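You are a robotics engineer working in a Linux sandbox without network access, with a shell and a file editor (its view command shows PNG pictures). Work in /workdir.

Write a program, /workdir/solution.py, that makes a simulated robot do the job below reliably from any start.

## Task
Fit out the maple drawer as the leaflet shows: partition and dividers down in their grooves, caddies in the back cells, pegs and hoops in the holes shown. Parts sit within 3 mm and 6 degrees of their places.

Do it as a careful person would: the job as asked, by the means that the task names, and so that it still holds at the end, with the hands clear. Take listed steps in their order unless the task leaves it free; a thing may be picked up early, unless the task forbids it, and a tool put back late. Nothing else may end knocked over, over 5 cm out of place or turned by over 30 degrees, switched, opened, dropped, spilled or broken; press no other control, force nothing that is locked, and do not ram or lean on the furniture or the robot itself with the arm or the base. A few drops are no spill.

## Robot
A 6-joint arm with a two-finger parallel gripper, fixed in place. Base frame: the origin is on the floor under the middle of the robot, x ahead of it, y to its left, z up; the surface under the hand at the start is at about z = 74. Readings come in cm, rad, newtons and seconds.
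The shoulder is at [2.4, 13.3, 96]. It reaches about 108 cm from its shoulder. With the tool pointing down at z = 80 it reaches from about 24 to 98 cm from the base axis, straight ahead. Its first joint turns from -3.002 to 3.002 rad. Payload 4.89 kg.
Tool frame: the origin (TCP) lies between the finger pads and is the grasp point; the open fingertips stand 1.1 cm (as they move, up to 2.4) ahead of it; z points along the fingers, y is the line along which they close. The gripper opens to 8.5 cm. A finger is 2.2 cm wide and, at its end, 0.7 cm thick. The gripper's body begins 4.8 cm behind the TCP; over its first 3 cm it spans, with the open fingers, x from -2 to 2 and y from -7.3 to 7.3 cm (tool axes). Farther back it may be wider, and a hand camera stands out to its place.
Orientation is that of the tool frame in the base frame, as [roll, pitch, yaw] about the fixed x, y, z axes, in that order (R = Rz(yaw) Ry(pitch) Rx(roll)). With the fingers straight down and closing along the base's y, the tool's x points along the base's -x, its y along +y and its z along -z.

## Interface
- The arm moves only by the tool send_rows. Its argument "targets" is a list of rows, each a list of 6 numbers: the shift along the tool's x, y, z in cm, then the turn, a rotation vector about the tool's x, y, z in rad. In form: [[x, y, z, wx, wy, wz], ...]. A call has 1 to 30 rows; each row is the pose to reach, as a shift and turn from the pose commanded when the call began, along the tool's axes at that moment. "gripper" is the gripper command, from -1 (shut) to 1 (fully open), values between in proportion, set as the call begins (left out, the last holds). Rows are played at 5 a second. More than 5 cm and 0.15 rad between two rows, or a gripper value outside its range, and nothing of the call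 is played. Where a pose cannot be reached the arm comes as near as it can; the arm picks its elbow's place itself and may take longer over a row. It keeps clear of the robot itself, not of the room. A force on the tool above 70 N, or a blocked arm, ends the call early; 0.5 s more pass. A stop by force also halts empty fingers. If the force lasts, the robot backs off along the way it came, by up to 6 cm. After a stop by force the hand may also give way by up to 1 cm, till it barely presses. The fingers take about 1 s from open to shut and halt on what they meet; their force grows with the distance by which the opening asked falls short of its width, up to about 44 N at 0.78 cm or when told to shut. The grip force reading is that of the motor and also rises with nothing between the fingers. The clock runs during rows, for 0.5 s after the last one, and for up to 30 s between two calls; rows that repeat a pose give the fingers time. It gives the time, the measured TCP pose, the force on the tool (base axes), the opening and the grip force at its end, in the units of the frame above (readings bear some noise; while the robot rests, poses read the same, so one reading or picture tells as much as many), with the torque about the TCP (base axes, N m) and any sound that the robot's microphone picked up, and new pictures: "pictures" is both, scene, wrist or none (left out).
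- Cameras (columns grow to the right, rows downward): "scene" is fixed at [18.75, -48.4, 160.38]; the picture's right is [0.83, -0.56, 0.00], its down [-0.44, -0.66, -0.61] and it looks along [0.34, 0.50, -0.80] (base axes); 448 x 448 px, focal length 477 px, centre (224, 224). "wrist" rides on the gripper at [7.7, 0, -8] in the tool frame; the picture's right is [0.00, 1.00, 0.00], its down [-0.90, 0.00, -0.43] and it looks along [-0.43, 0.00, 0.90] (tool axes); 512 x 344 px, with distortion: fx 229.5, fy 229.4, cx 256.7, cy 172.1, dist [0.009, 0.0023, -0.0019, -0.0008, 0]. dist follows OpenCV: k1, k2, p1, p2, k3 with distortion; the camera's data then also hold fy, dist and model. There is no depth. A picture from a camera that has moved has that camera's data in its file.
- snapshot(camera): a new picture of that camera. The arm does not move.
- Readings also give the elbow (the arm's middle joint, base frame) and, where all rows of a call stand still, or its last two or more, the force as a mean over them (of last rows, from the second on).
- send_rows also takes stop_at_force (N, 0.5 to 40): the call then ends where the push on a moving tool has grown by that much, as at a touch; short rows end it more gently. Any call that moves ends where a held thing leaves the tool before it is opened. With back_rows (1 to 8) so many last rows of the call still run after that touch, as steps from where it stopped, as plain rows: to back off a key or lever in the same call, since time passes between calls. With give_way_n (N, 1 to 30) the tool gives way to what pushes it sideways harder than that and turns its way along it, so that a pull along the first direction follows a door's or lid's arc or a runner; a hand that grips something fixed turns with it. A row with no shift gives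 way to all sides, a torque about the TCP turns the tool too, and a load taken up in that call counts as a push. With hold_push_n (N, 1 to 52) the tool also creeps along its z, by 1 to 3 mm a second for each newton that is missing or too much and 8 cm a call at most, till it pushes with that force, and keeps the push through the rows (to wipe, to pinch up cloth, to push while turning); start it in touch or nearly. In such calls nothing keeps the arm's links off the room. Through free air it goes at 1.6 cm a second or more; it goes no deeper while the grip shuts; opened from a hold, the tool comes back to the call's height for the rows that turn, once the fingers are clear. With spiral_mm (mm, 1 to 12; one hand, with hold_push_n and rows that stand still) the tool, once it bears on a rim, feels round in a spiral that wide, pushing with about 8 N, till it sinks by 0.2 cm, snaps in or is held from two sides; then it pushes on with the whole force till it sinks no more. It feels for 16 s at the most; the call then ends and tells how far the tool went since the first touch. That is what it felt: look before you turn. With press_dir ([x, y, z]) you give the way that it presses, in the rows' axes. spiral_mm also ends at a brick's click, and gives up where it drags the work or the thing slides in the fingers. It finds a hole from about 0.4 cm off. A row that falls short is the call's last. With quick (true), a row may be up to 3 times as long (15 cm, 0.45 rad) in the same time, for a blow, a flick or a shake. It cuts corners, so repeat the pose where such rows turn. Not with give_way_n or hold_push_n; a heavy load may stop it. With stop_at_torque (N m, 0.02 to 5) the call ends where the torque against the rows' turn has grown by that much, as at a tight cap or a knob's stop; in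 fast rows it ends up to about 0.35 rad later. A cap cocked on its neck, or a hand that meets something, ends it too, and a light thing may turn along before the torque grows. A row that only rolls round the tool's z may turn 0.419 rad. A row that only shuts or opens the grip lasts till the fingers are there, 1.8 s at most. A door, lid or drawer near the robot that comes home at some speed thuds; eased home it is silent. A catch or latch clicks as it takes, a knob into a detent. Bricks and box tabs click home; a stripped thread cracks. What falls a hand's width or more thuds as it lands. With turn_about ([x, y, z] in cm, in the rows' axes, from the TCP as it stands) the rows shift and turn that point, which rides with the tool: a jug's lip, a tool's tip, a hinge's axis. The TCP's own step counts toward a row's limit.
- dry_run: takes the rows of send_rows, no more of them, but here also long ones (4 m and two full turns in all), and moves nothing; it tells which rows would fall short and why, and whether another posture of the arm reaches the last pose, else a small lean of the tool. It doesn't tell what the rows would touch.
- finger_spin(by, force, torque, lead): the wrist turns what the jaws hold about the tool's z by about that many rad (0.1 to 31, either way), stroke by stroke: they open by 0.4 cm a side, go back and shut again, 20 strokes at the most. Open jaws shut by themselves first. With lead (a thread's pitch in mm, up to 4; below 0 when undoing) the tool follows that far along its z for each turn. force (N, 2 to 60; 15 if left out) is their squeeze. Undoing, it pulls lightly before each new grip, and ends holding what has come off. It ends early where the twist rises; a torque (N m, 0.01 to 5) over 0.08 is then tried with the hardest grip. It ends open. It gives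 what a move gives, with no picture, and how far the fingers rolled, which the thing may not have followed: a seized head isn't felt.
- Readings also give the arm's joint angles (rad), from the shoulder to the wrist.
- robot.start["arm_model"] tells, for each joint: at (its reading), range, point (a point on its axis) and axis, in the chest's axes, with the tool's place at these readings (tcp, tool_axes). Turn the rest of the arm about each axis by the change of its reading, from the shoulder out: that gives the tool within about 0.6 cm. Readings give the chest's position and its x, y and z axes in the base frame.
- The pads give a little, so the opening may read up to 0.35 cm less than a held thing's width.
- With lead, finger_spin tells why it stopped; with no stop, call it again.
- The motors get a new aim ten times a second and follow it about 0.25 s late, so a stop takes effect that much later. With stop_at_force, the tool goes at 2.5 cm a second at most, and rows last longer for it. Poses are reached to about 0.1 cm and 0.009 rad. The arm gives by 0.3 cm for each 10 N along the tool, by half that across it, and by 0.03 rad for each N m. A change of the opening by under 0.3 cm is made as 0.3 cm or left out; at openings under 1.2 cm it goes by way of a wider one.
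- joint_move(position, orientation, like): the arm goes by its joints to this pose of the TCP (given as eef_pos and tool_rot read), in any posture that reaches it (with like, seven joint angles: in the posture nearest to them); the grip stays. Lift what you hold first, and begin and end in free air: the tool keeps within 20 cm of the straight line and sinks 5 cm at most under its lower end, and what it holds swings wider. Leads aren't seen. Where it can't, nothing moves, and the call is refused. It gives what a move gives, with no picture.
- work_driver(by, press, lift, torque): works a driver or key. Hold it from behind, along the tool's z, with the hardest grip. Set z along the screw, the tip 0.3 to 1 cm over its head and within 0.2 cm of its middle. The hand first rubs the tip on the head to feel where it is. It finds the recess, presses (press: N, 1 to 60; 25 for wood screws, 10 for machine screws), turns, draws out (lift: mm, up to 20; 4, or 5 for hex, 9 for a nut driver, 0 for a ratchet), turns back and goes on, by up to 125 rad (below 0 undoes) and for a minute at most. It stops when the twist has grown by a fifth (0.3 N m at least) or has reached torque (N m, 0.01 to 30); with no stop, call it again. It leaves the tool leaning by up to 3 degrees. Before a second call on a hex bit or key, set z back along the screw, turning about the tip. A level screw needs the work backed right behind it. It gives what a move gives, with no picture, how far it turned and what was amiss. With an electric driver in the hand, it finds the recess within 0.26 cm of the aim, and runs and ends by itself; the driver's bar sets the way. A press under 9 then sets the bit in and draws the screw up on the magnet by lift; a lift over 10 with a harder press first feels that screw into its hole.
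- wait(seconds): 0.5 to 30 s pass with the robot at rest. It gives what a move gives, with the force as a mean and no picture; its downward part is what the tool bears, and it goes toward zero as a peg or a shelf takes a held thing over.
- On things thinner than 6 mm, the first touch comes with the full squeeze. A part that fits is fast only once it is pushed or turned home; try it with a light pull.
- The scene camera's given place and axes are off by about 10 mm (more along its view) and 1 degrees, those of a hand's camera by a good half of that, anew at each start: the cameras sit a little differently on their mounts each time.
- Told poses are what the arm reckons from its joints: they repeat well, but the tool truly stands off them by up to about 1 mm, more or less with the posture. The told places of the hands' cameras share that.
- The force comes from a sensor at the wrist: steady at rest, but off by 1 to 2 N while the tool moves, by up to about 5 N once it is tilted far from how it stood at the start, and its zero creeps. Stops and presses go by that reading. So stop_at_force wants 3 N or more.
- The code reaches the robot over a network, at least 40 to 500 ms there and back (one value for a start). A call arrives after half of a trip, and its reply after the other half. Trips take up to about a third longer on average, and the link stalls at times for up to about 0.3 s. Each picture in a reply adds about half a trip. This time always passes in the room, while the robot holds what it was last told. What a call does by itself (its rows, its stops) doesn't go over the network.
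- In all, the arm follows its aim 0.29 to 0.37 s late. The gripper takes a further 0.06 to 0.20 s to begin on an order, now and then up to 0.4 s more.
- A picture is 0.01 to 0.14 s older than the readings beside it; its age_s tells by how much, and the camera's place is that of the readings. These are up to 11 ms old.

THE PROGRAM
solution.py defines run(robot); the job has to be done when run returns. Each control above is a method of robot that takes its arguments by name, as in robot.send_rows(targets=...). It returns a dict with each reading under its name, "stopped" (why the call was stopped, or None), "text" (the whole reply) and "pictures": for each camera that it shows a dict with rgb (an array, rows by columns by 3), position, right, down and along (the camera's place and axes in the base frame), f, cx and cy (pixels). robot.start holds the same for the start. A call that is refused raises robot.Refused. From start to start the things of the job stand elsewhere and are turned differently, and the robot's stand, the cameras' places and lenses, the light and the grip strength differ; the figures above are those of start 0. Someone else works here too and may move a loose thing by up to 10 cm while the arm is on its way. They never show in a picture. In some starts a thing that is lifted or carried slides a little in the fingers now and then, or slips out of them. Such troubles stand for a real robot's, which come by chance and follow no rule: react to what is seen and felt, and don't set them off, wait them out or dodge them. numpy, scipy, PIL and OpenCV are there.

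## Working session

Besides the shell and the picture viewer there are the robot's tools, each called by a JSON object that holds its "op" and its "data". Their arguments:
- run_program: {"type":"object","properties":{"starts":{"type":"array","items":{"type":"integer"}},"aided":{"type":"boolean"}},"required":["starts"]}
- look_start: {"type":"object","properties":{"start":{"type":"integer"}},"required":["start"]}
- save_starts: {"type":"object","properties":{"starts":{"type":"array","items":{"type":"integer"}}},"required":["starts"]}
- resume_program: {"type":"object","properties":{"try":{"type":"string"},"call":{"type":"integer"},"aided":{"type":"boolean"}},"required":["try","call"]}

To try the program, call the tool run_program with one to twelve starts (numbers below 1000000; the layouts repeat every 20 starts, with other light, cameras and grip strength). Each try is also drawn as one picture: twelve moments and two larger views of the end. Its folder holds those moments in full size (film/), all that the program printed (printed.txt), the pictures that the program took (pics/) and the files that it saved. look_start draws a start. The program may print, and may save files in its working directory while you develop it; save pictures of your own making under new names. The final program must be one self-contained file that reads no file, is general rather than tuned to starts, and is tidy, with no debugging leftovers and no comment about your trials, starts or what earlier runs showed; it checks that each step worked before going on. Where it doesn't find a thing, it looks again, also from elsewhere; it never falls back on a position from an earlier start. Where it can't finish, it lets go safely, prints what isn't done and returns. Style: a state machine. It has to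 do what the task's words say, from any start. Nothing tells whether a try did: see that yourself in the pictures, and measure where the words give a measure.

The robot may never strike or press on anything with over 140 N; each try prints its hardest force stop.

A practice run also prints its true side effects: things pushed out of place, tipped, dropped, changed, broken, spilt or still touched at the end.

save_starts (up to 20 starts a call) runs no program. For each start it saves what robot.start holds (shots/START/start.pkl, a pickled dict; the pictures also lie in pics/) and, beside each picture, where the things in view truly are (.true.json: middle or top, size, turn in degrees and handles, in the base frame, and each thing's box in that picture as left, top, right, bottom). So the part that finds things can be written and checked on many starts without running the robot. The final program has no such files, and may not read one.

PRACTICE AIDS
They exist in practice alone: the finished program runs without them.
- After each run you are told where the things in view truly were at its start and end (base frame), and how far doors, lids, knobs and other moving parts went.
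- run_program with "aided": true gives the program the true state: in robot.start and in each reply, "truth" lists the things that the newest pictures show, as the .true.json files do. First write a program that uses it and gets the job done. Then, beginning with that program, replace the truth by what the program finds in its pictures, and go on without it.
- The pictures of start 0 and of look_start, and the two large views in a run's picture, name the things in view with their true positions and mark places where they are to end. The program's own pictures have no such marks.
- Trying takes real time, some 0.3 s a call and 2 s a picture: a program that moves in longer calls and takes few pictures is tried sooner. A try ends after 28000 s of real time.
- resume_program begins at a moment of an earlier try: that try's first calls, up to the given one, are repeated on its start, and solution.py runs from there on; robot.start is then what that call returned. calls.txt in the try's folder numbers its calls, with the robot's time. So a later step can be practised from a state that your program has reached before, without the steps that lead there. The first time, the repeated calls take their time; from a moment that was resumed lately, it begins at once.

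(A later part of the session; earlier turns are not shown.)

View /workdir/dev/t.png

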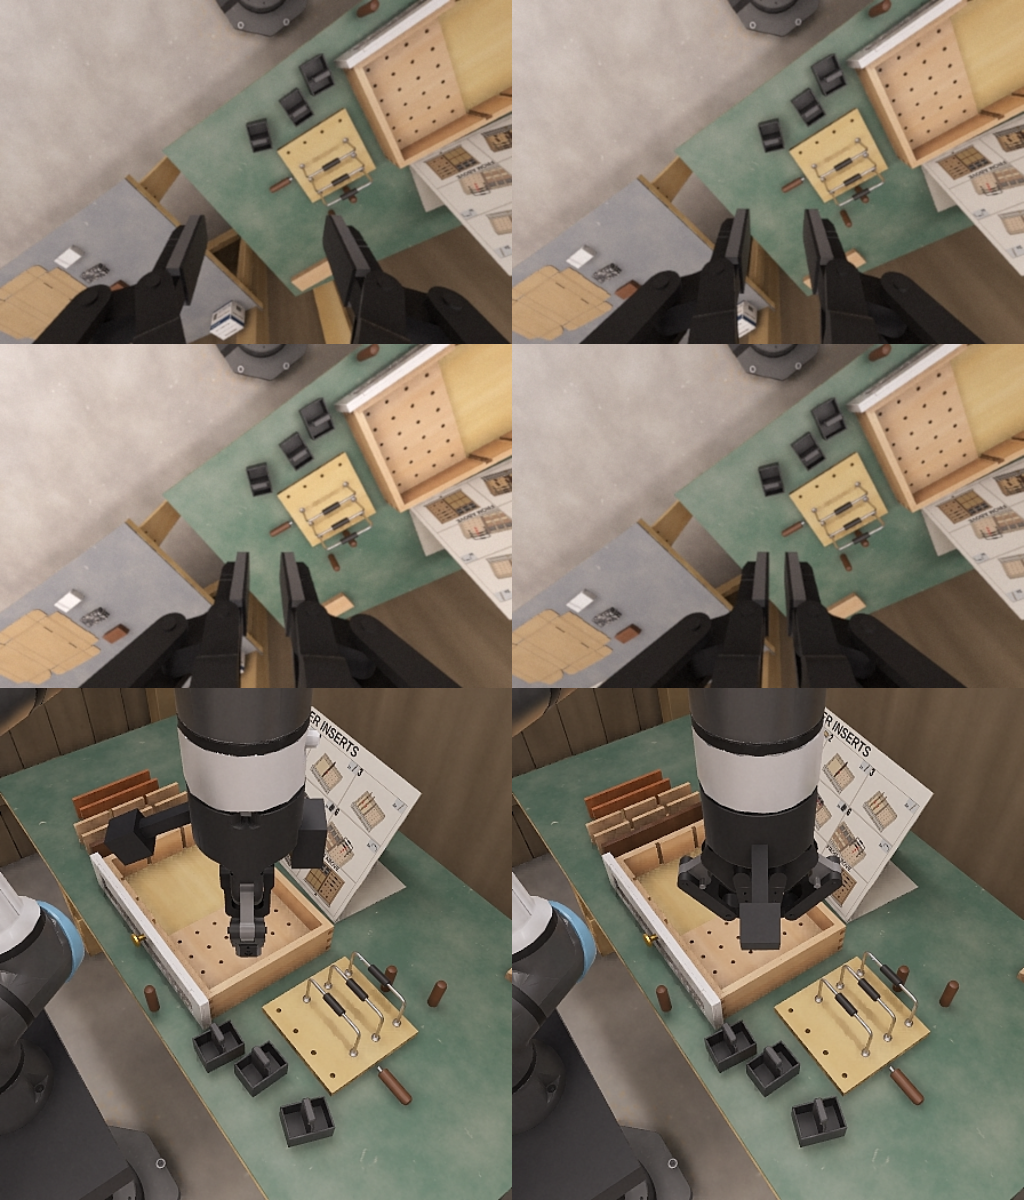

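```bash
mkdir -p /workdir/src; cd /workdir; cat > src/a_base.py <<'E'
"""Fit out the maple drawer: partition, dividers, caddies, hoops and pegs.

Lengths are in cm, angles in rad, forces in N. The drawer's frame has its origin in the middle
of the hole grid on the pegboard's face, x from the front to the back and y toward the cells.
"""
import itertools

import cv2
import numpy as np
from scipy import ndimage
from scipy.optimize import least_squares
from scipy.spatial.transform import Rotation

# ------------------------------------------------------------------------------ geometry

DOWN = np.diag([-1.0, 1.0, -1.0])
UP = np.array([0.0, 0.0, 1.0])


def turn(vector):
    return cv2.Rodrigues(np.array(vector, float))[0]


def turn_vector(matrix):
    return Rotation.from_matrix(matrix).as_rotvec()


def spin(angle):
    return turn([0, 0, angle])


def wrap(angle, period=2 * np.pi):
    return (angle + period / 2) % period - period / 2


def norm(vector):
    return np.linalg.norm(vector, axis=-1)


def unit(vector):
    return vector / np.maximum(norm(vector), 1e-9)[..., None]


class Frame:
    """A rigid pose. `a @ b` chains two poses and `a(points)` maps points out of the frame."""

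    def __init__(self, p=(0, 0, 0), R=np.eye(3)):
        self.p, self.R = np.array(p, float), np.array(R, float)

    def __call__(self, points):
        return np.asarray(points, float) @ self.R.T + self.p

    def __matmul__(self, other):
        return Frame(self(other.p), self.R @ other.R)

    def inverse(self):
        return Frame(-self.p @ self.R, self.R.T)

    def local(self, points):
        return (np.asarray(points, float) - self.p) @ self.R

    def shifted(self, shift):
        return Frame(self.p + shift, self.R)

    def raised(self, rise):
        return self.shifted(rise * UP)

    def at_height(self, z):
        return self.raised(z - self.p[2])

    def nudged(self, step):
        """This pose after a shift and a turn (six numbers) along its own axes."""
        return self @ Frame(step[:3], turn(step[3:]))

    def step_to(self, other):
        return np.r_[self.local(other.p), turn_vector(self.R.T @ other.R)]

    @property
    def yaw(self):
        return np.arctan2(self.R[1, 0], self.R[0, 0])


def level(x, y, z, yaw=0.0):
    return Frame([x, y, z], spin(yaw))


def hand_axes(yaw=0.0, pitch=0.0, roll=0.0):
    """Tool axes; at zero the fingers point down, with the camera on the side of the robot."""
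    return spin(yaw) @ turn([0, pitch, 0]) @ turn([roll, 0, 0]) @ DOWN

E
cat > src/b_arm.py <<'E'

# ------------------------------------------------------------------------------ the arm

JAW_WIDTHS = [0.0, 0.84, 1.71, 3.04, 4.25, 6.45, 8.53]
JAW_ORDERS = [-1.0, -0.8, -0.6, -0.3, 0.0, 0.5, 1.0]
CAMERA_ON_TOOL = np.array([7.7, 0.0, -8.0])
WRIST_TO_TCP, WRIST_LINK, SIDE_OFFSET, ARM_SPAN = 24.2, 10.0, 13.4, 81.6
ROLL_LIMIT = 2.95


def tip_reach(width):
    """How far the fingertips stand ahead of the TCP at this opening."""
    return 2.4 - 1.3 * (width / 8.5) ** 2.2


class Arm:
    """Moves the tool through poses given in the base frame."""

    def __init__(self, robot):
        self.robot = robot
        self.shoulder = np.add(robot.start["chest position"], robot.start["arm_model"]["point"][0])
        self.read(robot.start)
        self.aim = self.pose

    def read(self, reply):
        self.reply = reply
        self.pose = Frame(reply["eef_pos"], Rotation.from_euler("xyz", reply["tool_rot"]).as_matrix())
        self.force = np.array(reply.get("mean force", reply["wrist_force"]), float)
        self.width = reply["width"]
        self.fell_short = any("out of reach" in key for key in reply)
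        self.stopped = bool(reply["stopped"]) or self.fell_short

    def posture(self, pose):
        """The first joint's angle, the last joint's angle and the reach to spare at a pose."""
        wrist = pose.p - WRIST_TO_TCP * pose.R[:, 2] - self.shoulder
        heading = np.arctan2(wrist[1], wrist[0]) - np.arcsin(SIDE_OFFSET / max(norm(wrist[:2]), 14.0))
        side = np.array([-np.sin(heading), np.cos(heading), 0.0])
        link = unit(np.cross(side, pose.R[:, 2]))
        roll = np.arctan2(np.cross(link, pose.R[:, 0]) @ pose.R[:, 2], link @ pose.R[:, 0])
        span = norm(wrist + WRIST_LINK * link - SIDE_OFFSET * side)
        return heading, roll, min(ARM_SPAN - span, span - 20.0)

    def reaches(self, pose, spare=0.7):
        _, roll, reach = self.posture(pose)
        return reach > spare and abs(roll) < ROLL_LIMIT

    def split(self, pose):
        """A pose as position, lean and a yaw counted the way the last joint can turn."""
        axis = np.cross(-UP, pose.R[:, 2])
        lean = unit(axis) * np.arctan2(norm(axis), -pose.R[2, 2])
        yaw = Frame(R=turn(-lean) @ pose.R @ DOWN).yaw
        heading, roll, _ = self.posture(pose)
        return np.r_[pose.p, lean, heading - roll + wrap(yaw - heading + roll)]

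    def between(self, start, end, stride, swing):
        a, b = self.split(start), self.split(end)
        count = max(norm(b[:3] - a[:3]) / stride, (norm(b[3:6] - a[3:6]) + abs(b[6] - a[6])) / swing)
        count = max(1, int(np.ceil(count)))
        steps = [a + (b - a) * (k + 1) / count for k in range(count)]
        return [Frame(s[:3], turn(s[3:6]) @ spin(s[6]) @ DOWN) for s in steps]

    def play(self, poses, **options):
        rows = [[float(value) for value in self.aim.step_to(pose)] for pose in poses]
        self.read(self.robot.send_rows(targets=rows, **options))
        self.aim = self.pose if self.stopped or "hold_push_n" in options else poses[-1]
        return not self.stopped

    def move(self, *waypoints, stride=4.5, swing=0.12, rest=1, width=None, picture=False, **options):
        """Go through the waypoints on straight lines; False if the arm was stopped on the way."""
        poses, start = [], self.aim
        for waypoint in waypoints:
            poses += self.between(start, waypoint, stride, swing)
            start = waypoint
        poses += [start] * rest
        if width is not None:
            options["gripper"] = float(np.interp(width, JAW_WIDTHS, JAW_ORDERS))
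        while poses:
            count = 1
            while count < min(30, len(poses)) and norm(self.aim.step_to(poses[count])[3:]) < 2.0:
                count += 1
            batch, poses = poses[:count], poses[count:]
            if picture and not poses:
                options["pictures"] = "wrist"
            if not self.play(batch, **options):
                return False
        return True

    def jaws(self, width, picture=False):
        return self.move(rest=3, width=width, picture=picture)

    def settle(self, pose, tolerance=0.02):
        """Bring the tool exactly to a pose. Tiny orders are ignored, so each try comes from above."""
        for _ in range(4):
            error = self.pose.step_to(pose)
            if norm(np.cross(pose.R @ error[:3], UP)) < tolerance and abs(error[2]) < 0.1 \
                    and norm(error[3:]) < tolerance / 10:
                break
            self.aim = self.pose
            if not self.move(pose.raised(0.7), pose, rest=2):
                return False
        self.aim = pose
        return True

E
cat > src/c_camera.py <<'E'

# ------------------------------------------------------------------------------ pictures

class View:
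    """One picture of the hand camera. `mount` corrects the camera's told place and axes."""

    def __init__(self, reply, mount):
        data = reply["pictures"]["wrist"]
        self.rgb = np.asarray(data["rgb"])
        self.mount = mount
        self.width = reply["width"]
        self.tool = Frame(reply["eef_pos"], Rotation.from_euler("xyz", reply["tool_rot"]).as_matrix())
        left, _, right = np.linalg.svd(np.array([data["right"], data["down"], data["along"]]).T)
        self.told = Frame(data["position"], left @ right)
        self.focal = np.array([data["f"], data.get("fy", data["f"])])
        self.centre = np.array([data["cx"], data["cy"]])
        self.dist = np.array(data.get("dist", np.zeros(5)), float)
        self.size = np.array(self.rgb.shape[1::-1])

    @property
    def camera(self):
        return self.told.nudged(self.mount)

    def distort(self, xy):
        k1, k2, p1, p2, k3 = self.dist
        x, y = xy[..., 0], xy[..., 1]
        r2 = np.minimum(x * x + y * y, 4.0)
        scale = 1 + r2 * (k1 + r2 * (k2 + r2 * k3))
        return np.stack([x * scale + 2 * p1 * x * y + p2 * (r2 + 2 * x * x),
                         y * scale + 2 * p2 * x * y + p1 * (r2 + 2 * y * y)], -1)

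    def project(self, points):
        local = self.camera.local(points)
        return self.distort(local[..., :2] / np.maximum(local[..., 2:], 0.1)) * self.focal + self.centre

    def on_plane(self, pixels, z):
        """Where the rays of these pixels meet the height z."""
        seen = (np.asarray(pixels, float) - self.centre) / self.focal
        xy = seen
        for _ in range(3):
            xy = xy + seen - self.distort(xy)
        camera = self.camera
        rays = np.concatenate([xy, np.ones_like(xy[..., :1])], -1) @ camera.R.T
        return camera.p + rays * (z - camera.p[2]) / np.minimum(rays[..., 2:], -1e-3)

    def inside(self, pixels, margin=2):
        return np.all((pixels >= margin) & (pixels <= self.size - 1 - margin), -1)


def sample(image, pixels):
    """Values of an image at fractional pixels of any array shape."""
    flat = pixels.reshape(-1, 2).astype(np.float32)
    padded = np.concatenate([flat, np.zeros((-len(flat) % 1024, 2), np.float32)]).reshape(-1, 1024, 2)
    if not len(flat):
        return np.zeros(pixels.shape[:-1] + image.shape[2:], image.dtype)
    values = cv2.remap(image, padded, None, cv2.INTER_LINEAR, borderMode=cv2.BORDER_REPLICATE)
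    return values.reshape((-1,) + image.shape[2:])[:len(flat)].reshape(pixels.shape[:-1] + image.shape[2:])


def dark_spots(rgb):
    """Centres and areas, in pixels, of small dark spots on a lighter ground."""
    grey = rgb.astype(np.float32).mean(2)
    disc = cv2.getStructuringElement(cv2.MORPH_ELLIPSE, (21, 21))
    depth = 1 - grey / np.maximum(cv2.morphologyEx(cv2.GaussianBlur(grey, (0, 0), 1.0), cv2.MORPH_CLOSE, disc), 1)
    labels, _ = ndimage.label(depth > 0.25)
    spots = []
    for rows, columns in ndimage.find_objects(labels):
        top, bottom, left, right = rows.start - 2, rows.stop + 2, columns.start - 2, columns.stop + 2
        if min(top, left) < 0 or bottom > grey.shape[0] or right > grey.shape[1] or max(bottom - top, right - left) > 26:
            continue
        patch = depth[top:bottom, left:right]
        weight = np.clip((patch - 0.15) / max(0.7 * patch.max() - 0.15, 0.05), 0, 1)
        if max(weight[0].max(), weight[-1].max(), weight[:, 0].max(), weight[:, -1].max()) > 0.3:
            continue
        ys, xs = np.mgrid[top:bottom, left:right]
        area = weight.sum()
        spots.append([(weight * xs).sum() / area, (weight * ys).sum() / area, area])
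    return np.array(spots).reshape(-1, 3)

E
cat > dev/tail.py <<'E'


# ---- development only
import pickle, time, traceback
class Recorder:
    def __init__(s, robot):
        s._r = robot; s.start = robot.start; s.Refused = robot.Refused; s.calls = [("start", {}, robot.start, "")]; s.tag = ""
    def __getattr__(s, name):
        f = getattr(s._r, name)
        def call(**kw):
            try:
                r = f(**kw)
            except Exception as e:
                s.calls.append((name, kw, {"refused": str(e)}, s.tag)); raise
            s.calls.append((name, kw, r, s.tag)); return r
        return call
_run = run
def run(robot):
    rec = Recorder(robot)
    try:
        _run(rec)
    except Exception:
        print(traceback.format_exc()[-900:])
    finally:
        pickle.dump(rec.calls, open("calls.pkl", "wb"))
E
cat > dev/exp1.py <<'E'

HOLES = np.array([[(i - 2.5) * 4.0, (1.5 - j) * 4.3, 0] for i in range(6) for j in range(4)])
LOG = open("log.txt", "w")
def log(*a): print(*a, file=LOG, flush=True)
np.set_printoptions(precision=2, suppress=True, linewidth=200)
class X:
    def __init__(s, robot):
        s.r = robot; s.a = Arm(robot); s.mount = np.zeros(6); s.T = []
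    def view(s):
        v = View(s.a.reply, s.mount); v.spots = dark_spots(v.rgb); s.T = s.a.reply.get("truth", [])
        if isinstance(s.T, dict): s.T = s.T["things"]
        return v
    def look(s, target, dist, yaw, pitch, roll=0, width=None):
        R = hand_axes(yaw, pitch, roll); c = np.array(target) - dist * (R @ [-0.30, 0, 0.954])
        s.a.move(Frame(c - R @ CAMERA_ON_TOOL, R), rest=3, picture=True, width=width); return s.view()
    def things(s, key): return [t for t in s.T if key in t["name"]]
    def fit(s, views, mount=False, gates=(1.6, 0.5)):
        for gate in gates:
            G = s.D(HOLES); obs = []
            for v in views:
                d = norm(G[:, None] - v.on_plane(v.spots[:, :2], s.D.p[2])[None]); m = np.where(d.min(1) < gate)[0]
                obs.append((m, v.spots[d.argmin(1)[m], :2]))
            z = s.D.p[2]
            def res(x):
                if mount: s.mount[:] = x[4:]
                G = level(x[0], x[1], x[2] if mount else z, x[3])(HOLES)
                return np.concatenate([(v.project(G[m]) - h).ravel() for v, (m, h) in zip(views, obs)])
            r = least_squares(res, np.r_[s.D.p, s.D.yaw, s.mount if mount else []], loss="soft_l1", f_scale=0.3); res(r.x)
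            s.D = level(r.x[0], r.x[1], r.x[2] if mount else z, r.x[3])
        log("  drawer", s.D.p, round(s.D.yaw, 4), [len(m) for m, h in obs], round(np.median(abs(r.fun)), 3))
    def held(s, key, tag):
        s.view()
        c = sorted(s.things(key), key=lambda t: norm(np.array(t["centre"]) - s.a.pose.p))[:1]
        for t in c: log("  ", tag, "held", s.a.pose.local(t["centre"]), "yaw", round(t["yaw"] - np.degrees(s.a.split(s.a.pose)[6]), 1), "tilt", t["tilt"], "w", s.a.width, "F", s.a.force, "T", s.a.reply["wrist_torque"], "t", s.a.reply["clock"])
        return c and norm(s.a.pose.local(c[0]["centre"])) < 7 and s.a.width > 0.3
    def carry(s, key, grasp, thing, goal, open_w, rel_w, zt, entry):
        a = s.a; s.r.tag = key + ":pick"
        a.move(a.aim.at_height(max(zt, a.aim.p[2])), grasp.at_height(max(zt, a.aim.p[2])), grasp.raised(5), width=open_w)
        a.settle(grasp.raised(5), 0.04)
        ok = a.move(grasp, stride=0.8, stop_at_force=5)
        if not ok: log("  approach stopped", a.reply["stopped"], a.pose.p - grasp.p)
        a.jaws(0, True); s.held(key, "grasp")
        hold = a.pose.inverse() @ thing; s.r.tag = key + ":lift"
        a.move(a.aim.raised(1.5), a.aim.at_height(zt), stride=2.5, picture=True)
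        if a.stopped: log("  lift stopped", a.reply["stopped"]); a.move(a.aim.at_height(zt), picture=True)
        if not s.held(key, "lift"): log("  LOST"); a.jaws(3); return
        s.r.tag = key + ":carry"
        tool = s.D @ goal @ hold.inverse()
        if abs(a.posture(tool)[1]) > 2.2 and key != "partition": goal = goal @ level(0, 0, 0, np.pi); tool = s.D @ goal @ hold.inverse()
        a.move(tool.at_height(zt), tool.raised(entry + 0.8), rest=2, picture=True)
        if a.stopped: log("  carry stopped", a.reply["stopped"]); a.move(tool.at_height(zt), tool.raised(entry + 0.8), rest=2, picture=True)
        if not s.held(key, "hover"): log("  LOST"); a.move(a.aim.at_height(zt)); a.jaws(3); return
        s.r.tag = key + ":insert"
        a.settle(tool.raised(entry + 0.5))
        log("  settled", a.pose.step_to(tool.raised(entry + 0.5)) * [1, 1, 1, 1e3, 1e3, 1e3], "F", a.force)
        a.move(tool.raised(-0.5), stride=0.5, stop_at_force=5, rest=2)
        log("  down", a.pose.p - tool.p, a.reply["stopped"], "F", a.force, a.reply["wrist_torque"])
        if a.pose.p[2] - tool.p[2] > 0.25:
            a.play([a.aim] * 10, hold_push_n=12, spiral_mm=3, pictures="wrist")
            log("  spiral", a.pose.p - tool.p, a.reply["stopped"], "F", a.force, a.reply["text"].split("chest pos")[0][-50:], [k for k in a.reply if len(k) > 25])
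            if a.pose.p[2] - tool.p[2] > 0.25:
                a.move(a.aim.at_height(tool.p[2] - 0.5), stride=0.5, stop_at_force=12, rest=2)
                log("  down2", a.pose.p - tool.p, a.reply["stopped"], "F", a.force, a.reply["wrist_torque"])
        a.jaws(rel_w); s.r.tag = key + ":leave"
        a.move(a.aim.at_height(zt + 2), picture=True); s.view()
        c = sorted(s.things(key), key=lambda t: norm(np.array(t["centre"]) - tool.p))[0]
        log("  placed", s.D.local(c["centre"]), c["yaw"], c["tilt"], c["foot_top_z"])
    def drawer(s):
        s.r.tag = "drawer"; s.fit([s.look(s.D([0, 3, 0]), 27, 0, 0.2, width=8.5)])

def run(robot):
    s = X(robot); a = s.a; robot.tag = "survey"
    R = hand_axes(0, 0.3); a.move(Frame([55, 10, 135] - R @ CAMERA_ON_TOOL, R), rest=3, picture=True); s.view(); T0 = s.T
    b = s.things("drawer box")[0]; yaw = np.radians(b["yaw"] + 90)
    s.D = level(*b["centre"][:2], 76.2, yaw) @ level(1.9, -10.05, 0)
    robot.tag = "calib"
    V = [s.look(s.D.p, *q) for q in [(27, 0, 0.3), (25, 1.57, 0), (27, 1.57, 0.5), (27, 0, -0.2), (25, -1.57, 0), (24, -1.57, 0.45)]]
    s.fit(V, True); log("mount", s.mount * [1, 1, 1, 57, 57, 57])
    robot.tag = "leaflet"; s.look([b["centre"][0] + 30, b["centre"][1], 85], 32, 0, -0.3)
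    boards = sorted([t for t in T0 if "divider" in t["name"] or "partition" in t["name"]], key=lambda t: t["centre"][1])
    flip = abs(wrap(yaw)) > 1.57
    goals = [level(0, 9.65, 4.9, 0), level(0, 16.49, 4.5, np.pi * flip), level(0, 22.9, 4.5, np.pi * flip), level(4.4, 19.7, 4.5, 1.5708), level(-4.4, 19.7, 4.5, 1.5708)]
    for t, g, key in zip(boards, goals, ["partition", "long", "long", "cross", "cross"]):
        log(key); robot.tag = key + ":look"
        thing = level(*t["centre"][:2], t["foot_top_z"][1])
        s.drawer()
        robot.tag = key + ":look"; s.look(thing.p, 24, 0, 0.25)
        s.carry(key, Frame(thing([-1.3 * (key == "cross"), 0, 0]), hand_axes()), thing, g, 2.8, 1.9 if key != "partition" else 2.3, 90.5, 6.2)
    def loose():
        robot.tag = "loose"; x0, y0 = boards[0]["centre"][:2]
        a.move(a.aim.at_height(100)); s.look([x0 + 8, y0 - 55, 74], 55, 0, 0.2, width=8.5); T = s.T
        s.look([x0 + 2, y0 - 62, 74], 45, -1.0, 0.2)
        return T + [t for t in s.T if all(t["centre"] != u["centre"] for u in T)]
    for key, goals in [("caddy", [level(8.65, v, 6.3) for v in (13.17, 19.7, 26.17)]),
                       ("hoop", [level(u, 0, 7.25, 1.5708) for u in (10, 6, 2)]),
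                       ("peg", [level(u, v, 6.6) for u, v in ((-2, 6.45), (-2, -2.15), (-10, 6.45), (-10, -2.15))])]:
        todo = [t for t in loose() if key in t["name"] and abs(s.D.local(t["centre"])[1] - 10) + 0 > 20.5 or key in t["name"] and abs(s.D.local(t["centre"])[0]) > 14]
        todo.sort(key=lambda t: t["centre"][0])
        for t, g in zip(todo, goals):
            log(key, t["centre"], t["yaw"], t["size"], t["tilt"])
            s.drawer(); robot.tag = key + ":look"
            if t["centre"][2] < 76 or norm(np.array(t["centre"][:2]) - [6, 0]) > 88: log("  skip"); continue
            s.look(t["centre"], 22, np.arctan2(t["centre"][1], t["centre"][0]), 0.0)
            t2 = min(s.things(key), key=lambda u: norm(np.subtract(u["centre"], t["centre"])))
            if t2["centre"] != t["centre"]: log("  MOVED", t2["centre"]); t = t2
            q1 = a.posture(Frame(t["centre"], DOWN))[0]; ty = np.radians(t["yaw"])
            if key == "caddy":
                gy = q1 + wrap(ty - q1, np.pi); thing = level(*t["centre"][:2], 81.4, gy + 1.5708)
                s.carry(key, Frame(thing.p + [0, 0, 0.4], hand_axes(gy)), thing, g, 3.0, 2.2, 94, 6.2)
            elif key == "hoop":
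                thing = level(*t["centre"][:2], 82.78, -1.5708)
                s.carry(key, Frame(thing.p + [0, 0, 1.0], hand_axes(-1.5708)), thing, g, 3.0, 2.2, 96, 1.0)
            else:
                thing = level(*t["centre"][:2], 81.5, q1)
                s.carry(key, Frame(thing.p + [0, 0, 0.3], hand_axes(q1)), thing, g @ level(0, 0, 0, 0.8), 3.6, 2.6, 95, 1.0)
    robot.tag = "end"; s.drawer(); s.look(s.D([0, 10, 0]), 38, 0, 0.3)
E
cat src/a_base.py src/b_arm.py src/c_camera.py dev/exp1.py dev/tail.py > solution.py; python -c "import solution"; python - <<'E'
import pickle
L=pickle.load(open('/workdir/runs/005_start100/log.pkl','rb'))
t=L[1]['truth']; print(type(t)); 
for x in t: print(x)
E
```

```text
<class 'list'>
{'name': 'maple drawer box', 'centre': [51.6, 15.0, 78.3], 'size': [43.0, 31.8, 8.6], 'yaw': -90.0, 'tilt': 0, 'foot_top_z': [74.0, 82.6]}
{'name': 'grooved partition', 'centre': [52.5, 41.1, 77.8], 'size': [26.0, 1.2, 6.0], 'yaw': 0.0, 'tilt': 0, 'foot_top_z': [74.8, 80.8]}
{'name': 'long divider', 'centre': [52.5, 45.3, 77.6], 'size': [26.0, 0.8, 5.6], 'yaw': 0.0, 'tilt': 0, 'foot_top_z': [74.8, 80.4]}
{'name': 'cross divider', 'centre': [52.5, 53.7, 77.6], 'size': [19.6, 0.8, 5.6], 'yaw': 0.0, 'tilt': 0, 'foot_top_z': [74.8, 80.4]}
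{'name': 'long divider', 'centre': [52.5, 49.5, 77.6], 'size': [26.0, 0.8, 5.6], 'yaw': 0.0, 'tilt': 0, 'foot_top_z': [74.8, 80.4]}
{'name': 'cross divider', 'centre': [52.5, 57.9, 77.6], 'size': [19.6, 0.8, 5.6], 'yaw': 0.0, 'tilt': 0, 'foot_top_z': [74.8, 80.4]}
{'name': 'plate peg', 'centre': [32.7, 2.1, 77.7], 'size': [2.0, 2.0, 7.5], 'yaw': -155.0, 'tilt': 0, 'foot_top_z': [74.0, 81.5]}
{'name': 'plate peg', 'centre': [74.6, -26.0, 77.7], 'size': [2.0, 2.0, 7.5], 'yaw': 91.0, 'tilt': 0, 'foot_top_z': [74.0, 81.5]}
{'name': 'plate peg', 'centre': [69.8, -18.7, 77.7], 'size': [2.0, 2.0, 7.5], 'yaw': -12.0, 'tilt': 0, 'foot_top_z': [74.0, 81.5]}
{'name': 'plate peg', 'centre': [57.9, -33.3, 75.0], 'size': [2.0, 2.0, 7.5], 'yaw': -1.0, 'tilt': 90, 'foot_top_z': [73.6, 76.4]}
{'name': 'lid hoop', 'centre': [56.0, -19.0, 79.1], 'size': [14.4, 1.5, 8.9], 'yaw': -90.0, 'tilt': 0, 'foot_top_z': [74.6, 83.5]}
{'name': 'lid hoop', 'centre': [61.0, -19.0, 79.1], 'size': [14.4, 1.5, 8.9], 'yaw': -90.0, 'tilt': 0, 'foot_top_z': [74.6, 83.5]}
{'name': 'lid hoop', 'centre': [66.0, -19.0, 79.1], 'size': [14.4, 1.5, 8.9], 'yaw': -90.0, 'tilt': 0, 'foot_top_z': [74.6, 83.5]}
{'name': 'lift-out caddy', 'centre': [37.9, -11.5, 77.7], 'size': [5.3, 7.3, 7.4], 'yaw': -95.0, 'tilt': 0, 'foot_top_z': [74.0, 81.4]}
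{'name': 'lift-out caddy', 'centre': [41.4, -18.9, 77.7], 'size': [5.3, 7.3, 7.4], 'yaw': -89.0, 'tilt': 0, 'foot_top_z': [74.0, 81.4]}
{'name': 'lift-out caddy', 'centre': [42.2, -30.1, 77.7], 'size': [5.3, 7.3, 7.4], 'yaw': -111.0, 'tilt': 0, 'foot_top_z': [74.0, 81.4]}
```

{"op": "run_program", "data": {"starts": [21], "aided": true}}

```text
start 21: the program ran to its end; ended at 630 s after 276 calls; force stops 0; side effects: none; picture: runs/007_start21/film.png
truly, at the start (base frame, cm): maple drawer box middle [51.6, 15.0, 78.3], turned -90.0 degrees; grooved partition middle [52.5, 41.1, 77.8], turned 0.0 degrees; long divider middle [52.5, 45.3, 77.6], turned 0.0 degrees; cross divider middle [52.5, 53.7, 77.6], turned 0.0 degrees; long divider middle [52.5, 49.5, 77.6], turned 0.0 degrees; cross divider middle [52.5, 57.9, 77.6], turned 0.0 degrees; plate peg middle [73.1, -14.5, 77.7], turned -115.0 degrees; plate peg middle [74.1, 2.4, 77.7], turned 128.0 degrees; plate peg middle [74.2, -5.2, 77.7], turned 55.0 degrees; plate peg middle [72.8, -10.2, 77.7], turned -120.0 degrees; lid hoop middle [56.0, -19.0, 79.1], turned -90.0 degrees; lid hoop middle [61.0, -19.0, 79.1], turned -90.0 degrees; lid hoop middle [66.0, -19.0, 79.1], turned -90.0 degrees; lift-out caddy middle [56.3, -36.3, 77.7], turned -122.0 degrees; lift-out caddy middle [40.9, -16.7, 77.7], turned -99.0 degrees; lift-out caddy middle [37.7, -28.9, 77.7], turned 9.0 degrees
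truly, at the end (base frame, cm): maple drawer box middle [51.6, 15.0, 78.3], turned -90.0 degrees; grooved partition middle [53.4, 14.6, 78.2], turned 0.0 degrees; long divider middle [53.4, 21.5, 78.0], turned 0.0 degrees; cross divider middle [57.9, 24.7, 78.0], turned 90.0 degrees; long divider middle [53.5, 27.9, 78.0], turned 0.0 degrees; cross divider middle [49.1, 24.8, 78.0], turned 90.0 degrees; plate peg middle [51.5, 2.8, 79.0], turned -45.0 degrees; plate peg middle [43.5, 11.4, 79.0], turned -177.0 degrees; plate peg middle [43.5, 2.8, 79.0], turned 117.0 degrees; plate peg middle [51.5, 11.4, 79.0], turned -52.0 degrees; lid hoop middle [63.5, 4.9, 79.8], turned 90.0 degrees; lid hoop middle [59.5, 5.0, 79.8], turned 90.0 degrees; lid hoop middle [55.5, 4.9, 79.8], turned 90.0 degrees; lift-out caddy middle [62.2, 31.3, 78.9], turned -90.0 degrees; lift-out caddy middle [62.1, 24.7, 78.9], turned -90.0 degrees; lift-out caddy middle [62.2, 18.3, 78.9], turned -90.0 degrees
```

```bash
cd /workdir; cat runs/007_start21/log.txt | cut -c1-200; cat runs/007_start21/printed.txt | tail; ls runs/007_start21 | head -20; du -sh runs/007_start21
```

```text
  drawer [53.47  4.99 76.24] 0.0009 [24, 24, 24, 24, 24, 24] 0.066
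mount [ 0.   -0.28 -0.16 -0.15  0.07  0.37]
partition
  drawer [53.48  5.   76.24] 0.0007 [24] 0.059
   grasp held [-0.05 -0.02  3.03] yaw -0.1 tilt 0 w 1.2 F [-0.59 -0.54  0.14] T [0.0, 0.0, 0.03] t 47.3
   lift held [-0.04 -0.    2.98] yaw -0.1 tilt 0 w 1.2 F [ 0.  -0.3 -1.4] T [0.03, -0.01, -0.01] t 49.2
   hover held [-0.06  0.05  3.03] yaw -0.1 tilt 0 w 1.2 F [ 0.29 -0.58 -1.37] T [0.11, 0.01, 0.0] t 51.7
  settled [ 0.01 -0.04 -0.01 -1.99 -4.   -0.77] F [-0.22 -0.61 -0.86]
  down [ 0.03 -0.04  0.04] stopped in row 16: the force on the tool changed by as much as was asked; the commanded pose now lies on the row's line, as far along as the tool got F [-0.4 -0.1 -0.2] [-0.
  placed [0.02 9.7  1.96] 0.0 0 [75.2, 81.2]
long
  drawer [53.46  4.98 76.24] 0.0005 [24] 0.038
   grasp held [-0.03 -0.01  2.77] yaw 0.3 tilt 0 w 0.79 F [-0.2   0.58  0.73] T [-0.11, -0.02, 0.01] t 82.6
   lift held [-0.05  0.06  2.79] yaw 0.3 tilt 0 w 0.79 F [ 0.2 -0.3 -0.8] T [0.03, 0.03, -0.03] t 84.5
   hover held [-0.01  0.01  2.75] yaw -0.3 tilt 0 w 0.79 F [ 0.54  0.03 -0.81] T [-0.03, 0.06, 0.03] t 87.0
  settled [ 0.1  -0.03  0.03 -1.19 -1.    1.48] F [-0.25  0.23 -0.31]
  down [ 0.05 -0.    0.06] stopped in row 16: the force on the tool changed by as much as was asked; the commanded pose now lies on the row's line, as far along as the tool got F [-0.3  0.   1.4] [-0.
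  placed [ 0.05 16.52  1.76] 0.0 0 [75.2, 80.8]
long
  drawer [53.48  4.99 76.24] 0.0007 [24] 0.042
   grasp held [-0.06  0.    2.85] yaw 0.0 tilt 0 w 0.79 F [-0.4   0.21  0.39] T [-0.05, -0.1, 0.03] t 114.6
   lift held [-0.09  0.01  2.82] yaw 0.0 tilt 0 w 0.79 F [-0.4  0.7 -1.2] T [-0.12, -0.08, -0.01] t 116.5
   hover held [-0.07  0.05  2.84] yaw 0.0 tilt 0 w 0.79 F [ 0.    0.13 -0.98] T [-0.02, -0.06, 0.02] t 118.8
  settled [-0.04  0.03 -0.05 -0.   -0.   -0.74] F [-0.39  0.36 -0.21]
  down [ 0.01 -0.    0.05] stopped in row 16: the force on the tool changed by as much as was asked; the commanded pose now lies on the row's line, as far along as the tool got F [0.  0.5 0.3] [-0.1, 
  placed [ 0.04 22.91  1.76] 0.0 0 [75.2, 80.8]
cross
  drawer [53.48  5.   76.24] 0.0006 [24] 0.052
   grasp held [-1.34 -0.01  2.87] yaw -0.1 tilt 0 w 0.79 F [-0.58 -0.19  0.56] T [-0.02, -0.08, 0.02] t 145.0
   lift held [-1.27  0.03  2.85] yaw -0.1 tilt 0 w 0.79 F [ 0.  -0.1 -0.7] T [-0.01, 0.0, -0.02] t 146.9
   hover held [-1.38  0.04  2.81] yaw 0.0 tilt 0 w 0.79 F [ 0.64  0.88 -0.78] T [-0.17, 0.09, 0.01] t 151.0
  settled [ 0.07 -0.01 -0.02  0.01 -0.   -2.42] F [-0.77  0.28 -0.55]
  down [0.04 0.06 0.03] stopped in row 16: the force on the tool changed by as much as was asked; the commanded pose now lies on the row's line, as far along as the tool got F [-0.4  0.4  0.5] [0.01, 
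  placed [ 4.43 19.8   1.76] 90.0 0 [75.2, 80.8]
cross
  drawer [53.45  4.99 76.24] 0.0005 [24] 0.03
   grasp held [-1.33  0.03  2.8 ] yaw 0.1 tilt 0 w 0.79 F [-0.4  -0.05  0.41] T [-0.04, -0.08, 0.02] t 185.5
   lift held [-1.29 -0.01  2.84] yaw 0.1 tilt 1 w 0.79 F [-0.4  0.  -1. ] T [-0.02, -0.06, -0.01] t 187.4
   hover held [-1.34 -0.03  2.79] yaw 0.3 tilt 0 w 0.79 F [ 0.   -0.11 -1.15] T [0.0, -0.05, 0.03] t 191.5
  settled [-0.04  0.02 -0.03  1.99 -6.97 -4.2 ] F [-0.24 -0.19 -0.69]
  down [ 0.07 -0.07  5.72] stopped in row 4: the force on the tool changed by as much as was asked; the commanded pose now lies on the row's line, as far along as the tool got F [ 0.1  0.5 -0.2] [-0.1
  spiral [ 0.11  0.01 -0.02] stopped in row 10: it sank and bears again, or is held from two sides; the commanded pose is now the measured one F [0.15 0.28 3.18]  went since the first touch: [0.04, -0
 ["joints allow a turn about the tool's z of", 'the tool went since the first touch']
  placed [-4.34 19.81  1.76] 90.0 0 [75.2, 80.8]
caddy [37.7, -28.9, 77.7] 9.0 [5.3, 7.3, 7.4] 0
  drawer [53.47  5.02 76.24] 0.0008 [24] 0.04
   grasp held [-0.05  0.04  4.06] yaw 0.2 tilt 0 w 1.2 F [-0.04 -0.15 -0.25] T [0.02, -0.03, 0.03] t 237.4
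   lift held [-0.04 -0.03  4.06] yaw 0.2 tilt 0 w 1.2 F [-0.4  0.1 -1. ] T [-0.04, -0.05, 0.01] t 239.5
   hover held [ 0.02 -0.03  4.06] yaw 0.1 tilt 0 w 1.2 F [ 0.74  0.71 -1.06] T [-0.1, 0.06, 0.02] t 243.8
  settled [ 0.01 -0.02  0.01  3.19  4.    0.89] F [ 0.05  0.33 -0.61]
  down [0.08 0.02 0.05] stopped in row 16: the force on the tool changed by as much as was asked; the commanded pose now lies on the row's line, as far along as the tool got F [-0.5  0.4  0.5] [-0.02,
  placed [ 8.75 13.28  2.66] -90.0 0 [75.2, 82.6]
caddy [40.9, -16.7, 77.7] -99.0 [5.3, 7.3, 7.4] 0
  drawer [53.46  5.   76.24] 0.0007 [24] 0.033
   grasp held [0.02 0.06 4.11] yaw -0.1 tilt 0 w 1.2 F [0.11 0.49 0.23] T [-0.1, 0.0, 0.02] t 276.2
   lift held [-0.   -0.01  4.14] yaw -0.1 tilt 0 w 1.2 F [-0.5  0.1 -1.6] T [-0.03, -0.06, -0.01] t 278.3
   hover held [ 0.12 -0.01  4.08] yaw -0.1 tilt 0 w 1.2 F [ 0.32  0.44 -1.2 ] T [-0.1, 0.03, 0.02] t 281.8
  settled [ 0.02 -0.01  0.04 -2.19  2.   -0.78] F [ 0.12 -0.16 -0.7 ]
  down [ 0.09 -0.03  0.07] stopped in row 16: the force on the tool changed by as much as was asked; the commanded pose now lies on the row's line, as far along as the tool got F [-0.1  0.1  0. ] [-0.
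  placed [ 8.65 19.7   2.66] -90.0 0 [75.2, 82.6]
caddy [56.3, -36.3, 77.7] -122.0 [5.3, 7.3, 7.4] 0
  drawer [53.48  4.99 76.24] 0.0006 [24] 0.037
   grasp held [ 0.02 -0.04  4.06] yaw -0.0 tilt 0 w 1.2 F [-0.1  -0.21 -0.28] T [0.0, -0.06, 0.0] t 315.3
   lift held [0.03 0.03 4.07] yaw -0.0 tilt 0 w 1.2 F [-0.1  0.2 -1.2] T [-0.07, -0.03, -0.02] t 317.4
   hover held [ 0.   -0.02  4.1 ] yaw -0.1 tilt 0 w 1.2 F [ 0.51  0.29 -0.68] T [-0.03, 0.0, 0.04] t 321.9
  settled [-0.07  0.06 -0.01 -2.    2.    0.9 ] F [-0.43 -0.05 -0.64]
  down [-0.    0.06  0.05] stopped in row 16: the force on the tool changed by as much as was asked; the commanded pose now lies on the row's line, as far along as the tool got F [0.1 0.  0. ] [-0.02,
  placed [ 8.74 26.31  2.66] -90.0 0 [75.2, 82.6]
hoop [56.0, -19.0, 79.1] -90.0 [14.4, 1.5, 8.9] 0
  drawer [53.46  4.99 76.24] 0.0007 [24] 0.045
   grasp held [ 0.05 -0.02  4.72] yaw 0.2 tilt 0 w 1.44 F [-0.49 -0.61  0.35] T [0.1, -0.11, 0.02] t 363.6
   lift held [0.06 0.03 4.76] yaw 0.2 tilt 1 w 1.4 F [-0.7 -0.4 -1.5] T [0.05, -0.11, -0.01] t 365.7
   hover held [ 0.01 -0.04  4.78] yaw 0.4 tilt 0 w 1.4 F [ 0.14  0.02 -1.17] T [-0.02, 0.0, 0.04] t 373.6
  settled [ 0.04  0.05 -0.01  9.   -2.04  4.89] F [-0.32  0.65 -0.66]
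  down [0.03 0.02 0.87] stopped in row 4: the force on the tool changed by as much as was asked; the commanded pose now lies on the row's line, as far along as the tool got F [ 0.5  0.3 -0.7] [-0.12, 
  spiral [ 0.04 -0.1  -0.08] stopped in row 10: it sank and bears again, or is held from two sides; the commanded pose is now the measured one F [-0.97 -0.09  6.2 ] went since the first touch: [-0.04,
 ["joints allow a turn about the tool's z of", 'the tool went since the first touch']
  placed [10.04 -0.09  3.56] 90.0 0 [75.3, 84.2]
hoop [61.0, -19.0, 79.1] -90.0 [14.4, 1.5, 8.9] 0
  drawer [53.46  4.98 76.24] 0.001 [22] 0.044
   grasp held [-0.01 -0.05  4.72] yaw 0.1 tilt 0 w 1.4 F [-0.38 -0.01  0.51] T [0.01, -0.06, 0.02] t 411.5
   lift held [0.05 0.01 4.78] yaw 0.1 tilt 0 w 1.4 F [-0.1  0.3 -0.3] T [-0.08, -0.01, -0.02] t 413.6
   hover held [ 0.01 -0.11  4.74] yaw 0.3 tilt 1 w 1.4 F [-0.36  0.16 -1.19] T [-0.03, -0.09, 0.02] t 421.4
  settled [ 0.04  0.04 -0.   -0.98  3.03 -4.43] F [-0.87  0.1  -0.39]
  down [ 0.07 -0.01 -0.05] stopped in row 5: the force on the tool changed by as much as was asked; the commanded pose now lies on the row's line, as far along as the tool got F [-1.1 -0.1  1.5] [-0.2
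  placed [6.04 0.01 3.56] 90.0 0 [75.3, 84.2]
hoop [66.0, -19.0, 79.1] -90.0 [14.4, 1.5, 8.9] 0
  drawer [53.45  4.98 76.24] 0.0008 [18] 0.045
   grasp held [-0.   -0.01  4.7 ] yaw -0.1 tilt 0 w 1.44 F [-0.03  0.66  0.63] T [-0.11, 0.01, 0.01] t 447.3
   lift held [-0.04  0.02  4.72] yaw -0.1 tilt 0 w 1.4 F [-0.3  0.1 -1.2] T [-0.03, -0.06, -0.01] t 449.4
   hover held [ 0.01 -0.03  4.77] yaw 0.1 tilt 0 w 1.4 F [ 0.4   0.68 -0.9 ] T [-0.2, 0.07, 0.03] t 457.1
  settled [-0.05 -0.01  0.06  0.01 -0.01  3.82] F [-0.34  0.09 -0.8 ]
  down [ 0.02 -0.05 -0.03] stopped in row 5: the force on the tool changed by as much as was asked; the commanded pose now lies on the row's line, as far along as the tool got F [ 0.4 -0.4  0. ] [0.03
  placed [ 2.05 -0.08  3.56] 90.0 0 [75.3, 84.2]
peg [72.8, -10.2, 77.7] -120.0 [2.0, 2.0, 7.5] 0
  drawer [53.47  4.97 76.24] 0.0006 [17] 0.037
   grasp held [-0.03 -0.02  4.04] yaw -99.9 tilt 0 w 1.96 F [-0.13 -0.07  0.63] T [-0.01, -0.02, 0.04] t 494.5
   lift held [-0.06 -0.01  4.06] yaw -99.9 tilt 0 w 1.96 F [-0.4  0.7 -0.1] T [-0.13, -0.05, 0.02] t 496.6
   hover held [-0.06  0.04  4.05] yaw -100.1 tilt 1 w 1.96 F [ 0.34 -0.1  -0.5 ] T [0.01, -0.01, 0.03] t 500.3
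  settled [ 0.04 -0.06 -0.   -5.19  1.01  4.34] F [-0.62  0.19  0.15]
  down [-0.02  0.05  0.87] stopped in row 3: the force on the tool changed by as much as was asked; the commanded pose now lies on the row's line, as far along as the tool got F [-0.6  0.4  0. ] [-0.0
  spiral [ 0.13  0.22 -0.26] None F [ 0.18 -0.9   7.55] l went since the first touch: [0.12, 0.18, -0.19]
 ["joints allow a turn about the tool's z of", 'the tool went since the first touch']
  placed [-1.97  6.43  2.76] -52.0 0 [75.3, 82.8]
peg [73.1, -14.5, 77.7] -115.0 [2.0, 2.0, 7.5] 0
  drawer [53.47  5.01 76.24] 0.0013 [15] 0.054
   grasp held [ 0.03 -0.02  4.01] yaw -91.4 tilt 1 w 1.99 F [-0.21 -0.15  0.16] T [-0.02, -0.08, 0.02] t 542.9
   lift held [-0.03 -0.03  4.03] yaw -91.4 tilt 1 w 1.99 F [-0.6 -0.3  0.4] T [0.02, -0.11, 0.0] t 545.0
   hover held [-0.01  0.02  4.03] yaw -90.8 tilt 1 w 1.99 F [-0.4  -0.45 -0.16] T [0.02, -0.15, 0.02] t 548.9
  settled [ 0.01  0.02 -0.01  3.18 -2.    0.58] F [-0.55 -0.46 -0.09]
  down [-0.   -0.06 -0.07] stopped in row 5: the force on the tool changed by as much as was asked; the commanded pose now lies on the row's line, as far along as the tool got F [-0.3 -0.3  0.9] [0.0,
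  placed [-1.98 -2.21  2.76] -45.0 0 [75.3, 82.8]
peg [74.1, 2.4, 77.7] 128.0 [2.0, 2.0, 7.5] 0
  drawer [53.48  5.01 76.24] 0.0009 [15] 0.048
   grasp held [ 0.02 -0.03  3.98] yaw 137.3 tilt 1 w 1.99 F [-0.15 -0.33  0.89] T [0.03, -0.03, 0.03] t 571.3
   lift held [-0.01 -0.05  4.  ] yaw 137.3 tilt 1 w 1.99 F [-0.6  0.6 -0.3] T [-0.12, -0.09, -0.01] t 573.4
   hover held [ 0.01 -0.05  4.07] yaw -222.8 tilt 1 w 1.99 F [-0.05 -0.22  0.1 ] T [0.05, -0.09, 0.03] t 576.9
  settled [-0.01 -0.06  0.02 -2.   -4.   -3.56] F [-0.78  0.19  0.  ]
  down [ 0.03 -0.03 -0.03] stopped in row 5: the force on the tool changed by as much as was asked; the commanded pose now lies on the row's line, as far along as the tool got F [-0.5 -0.8  1. ] [0.03
  placed [-9.98  6.4   2.76] -177.0 0 [75.3, 82.8]
peg [74.2, -5.2, 77.7] 55.0 [2.0, 2.0, 7.5] 0
  drawer [53.47  5.   76.24] 0.001 [13] 0.042
   grasp held [0.04 0.07 3.96] yaw 70.9 tilt 1 w 1.99 F [-0.55  0.25  0.29] T [-0.06, -0.11, 0.04] t 605.6
   lift held [0.01 0.06 4.05] yaw 70.9 tilt 1 w 1.99 F [-0.8 -0.2  0.1] T [0.0, -0.13, 0.0] t 607.7
   hover held [0.04 0.04 4.03] yaw 71.3 tilt 1 w 1.99 F [-0.2  -0.11 -0.27] T [-0.01, -0.14, 0.02] t 611.2
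  settled [ 0.02  0.04  0.01 -8.99 -2.09 -8.15] F [-0.39 -0.39  0.82]
  down [ 0.06 -0.03  0.87] stopped in row 3: the force on the tool changed by as much as was asked; the commanded pose now lies on the row's line, as far along as the tool got F [-0.7  0.2  0.5] [-0.0
  spiral [ 0.02 -0.01 -0.11] stopped in row 10: it sank and bears again, or is held from two sides; the commanded pose is now the measured one F [-1.97  0.6   7.  ] l went since the first touch: [-0.0
 ["joints allow a turn about the tool's z of", 'the tool went since the first touch']
  placed [-9.97 -2.19  2.76] 117.0 0 [75.3, 82.8]
  drawer [53.48  4.99 76.24] 0.001 [14] 0.04
calls.pkl
calls.txt
film
film.png
log.txt
pics
printed.txt
solution.py
88M	runs/007_start21
```

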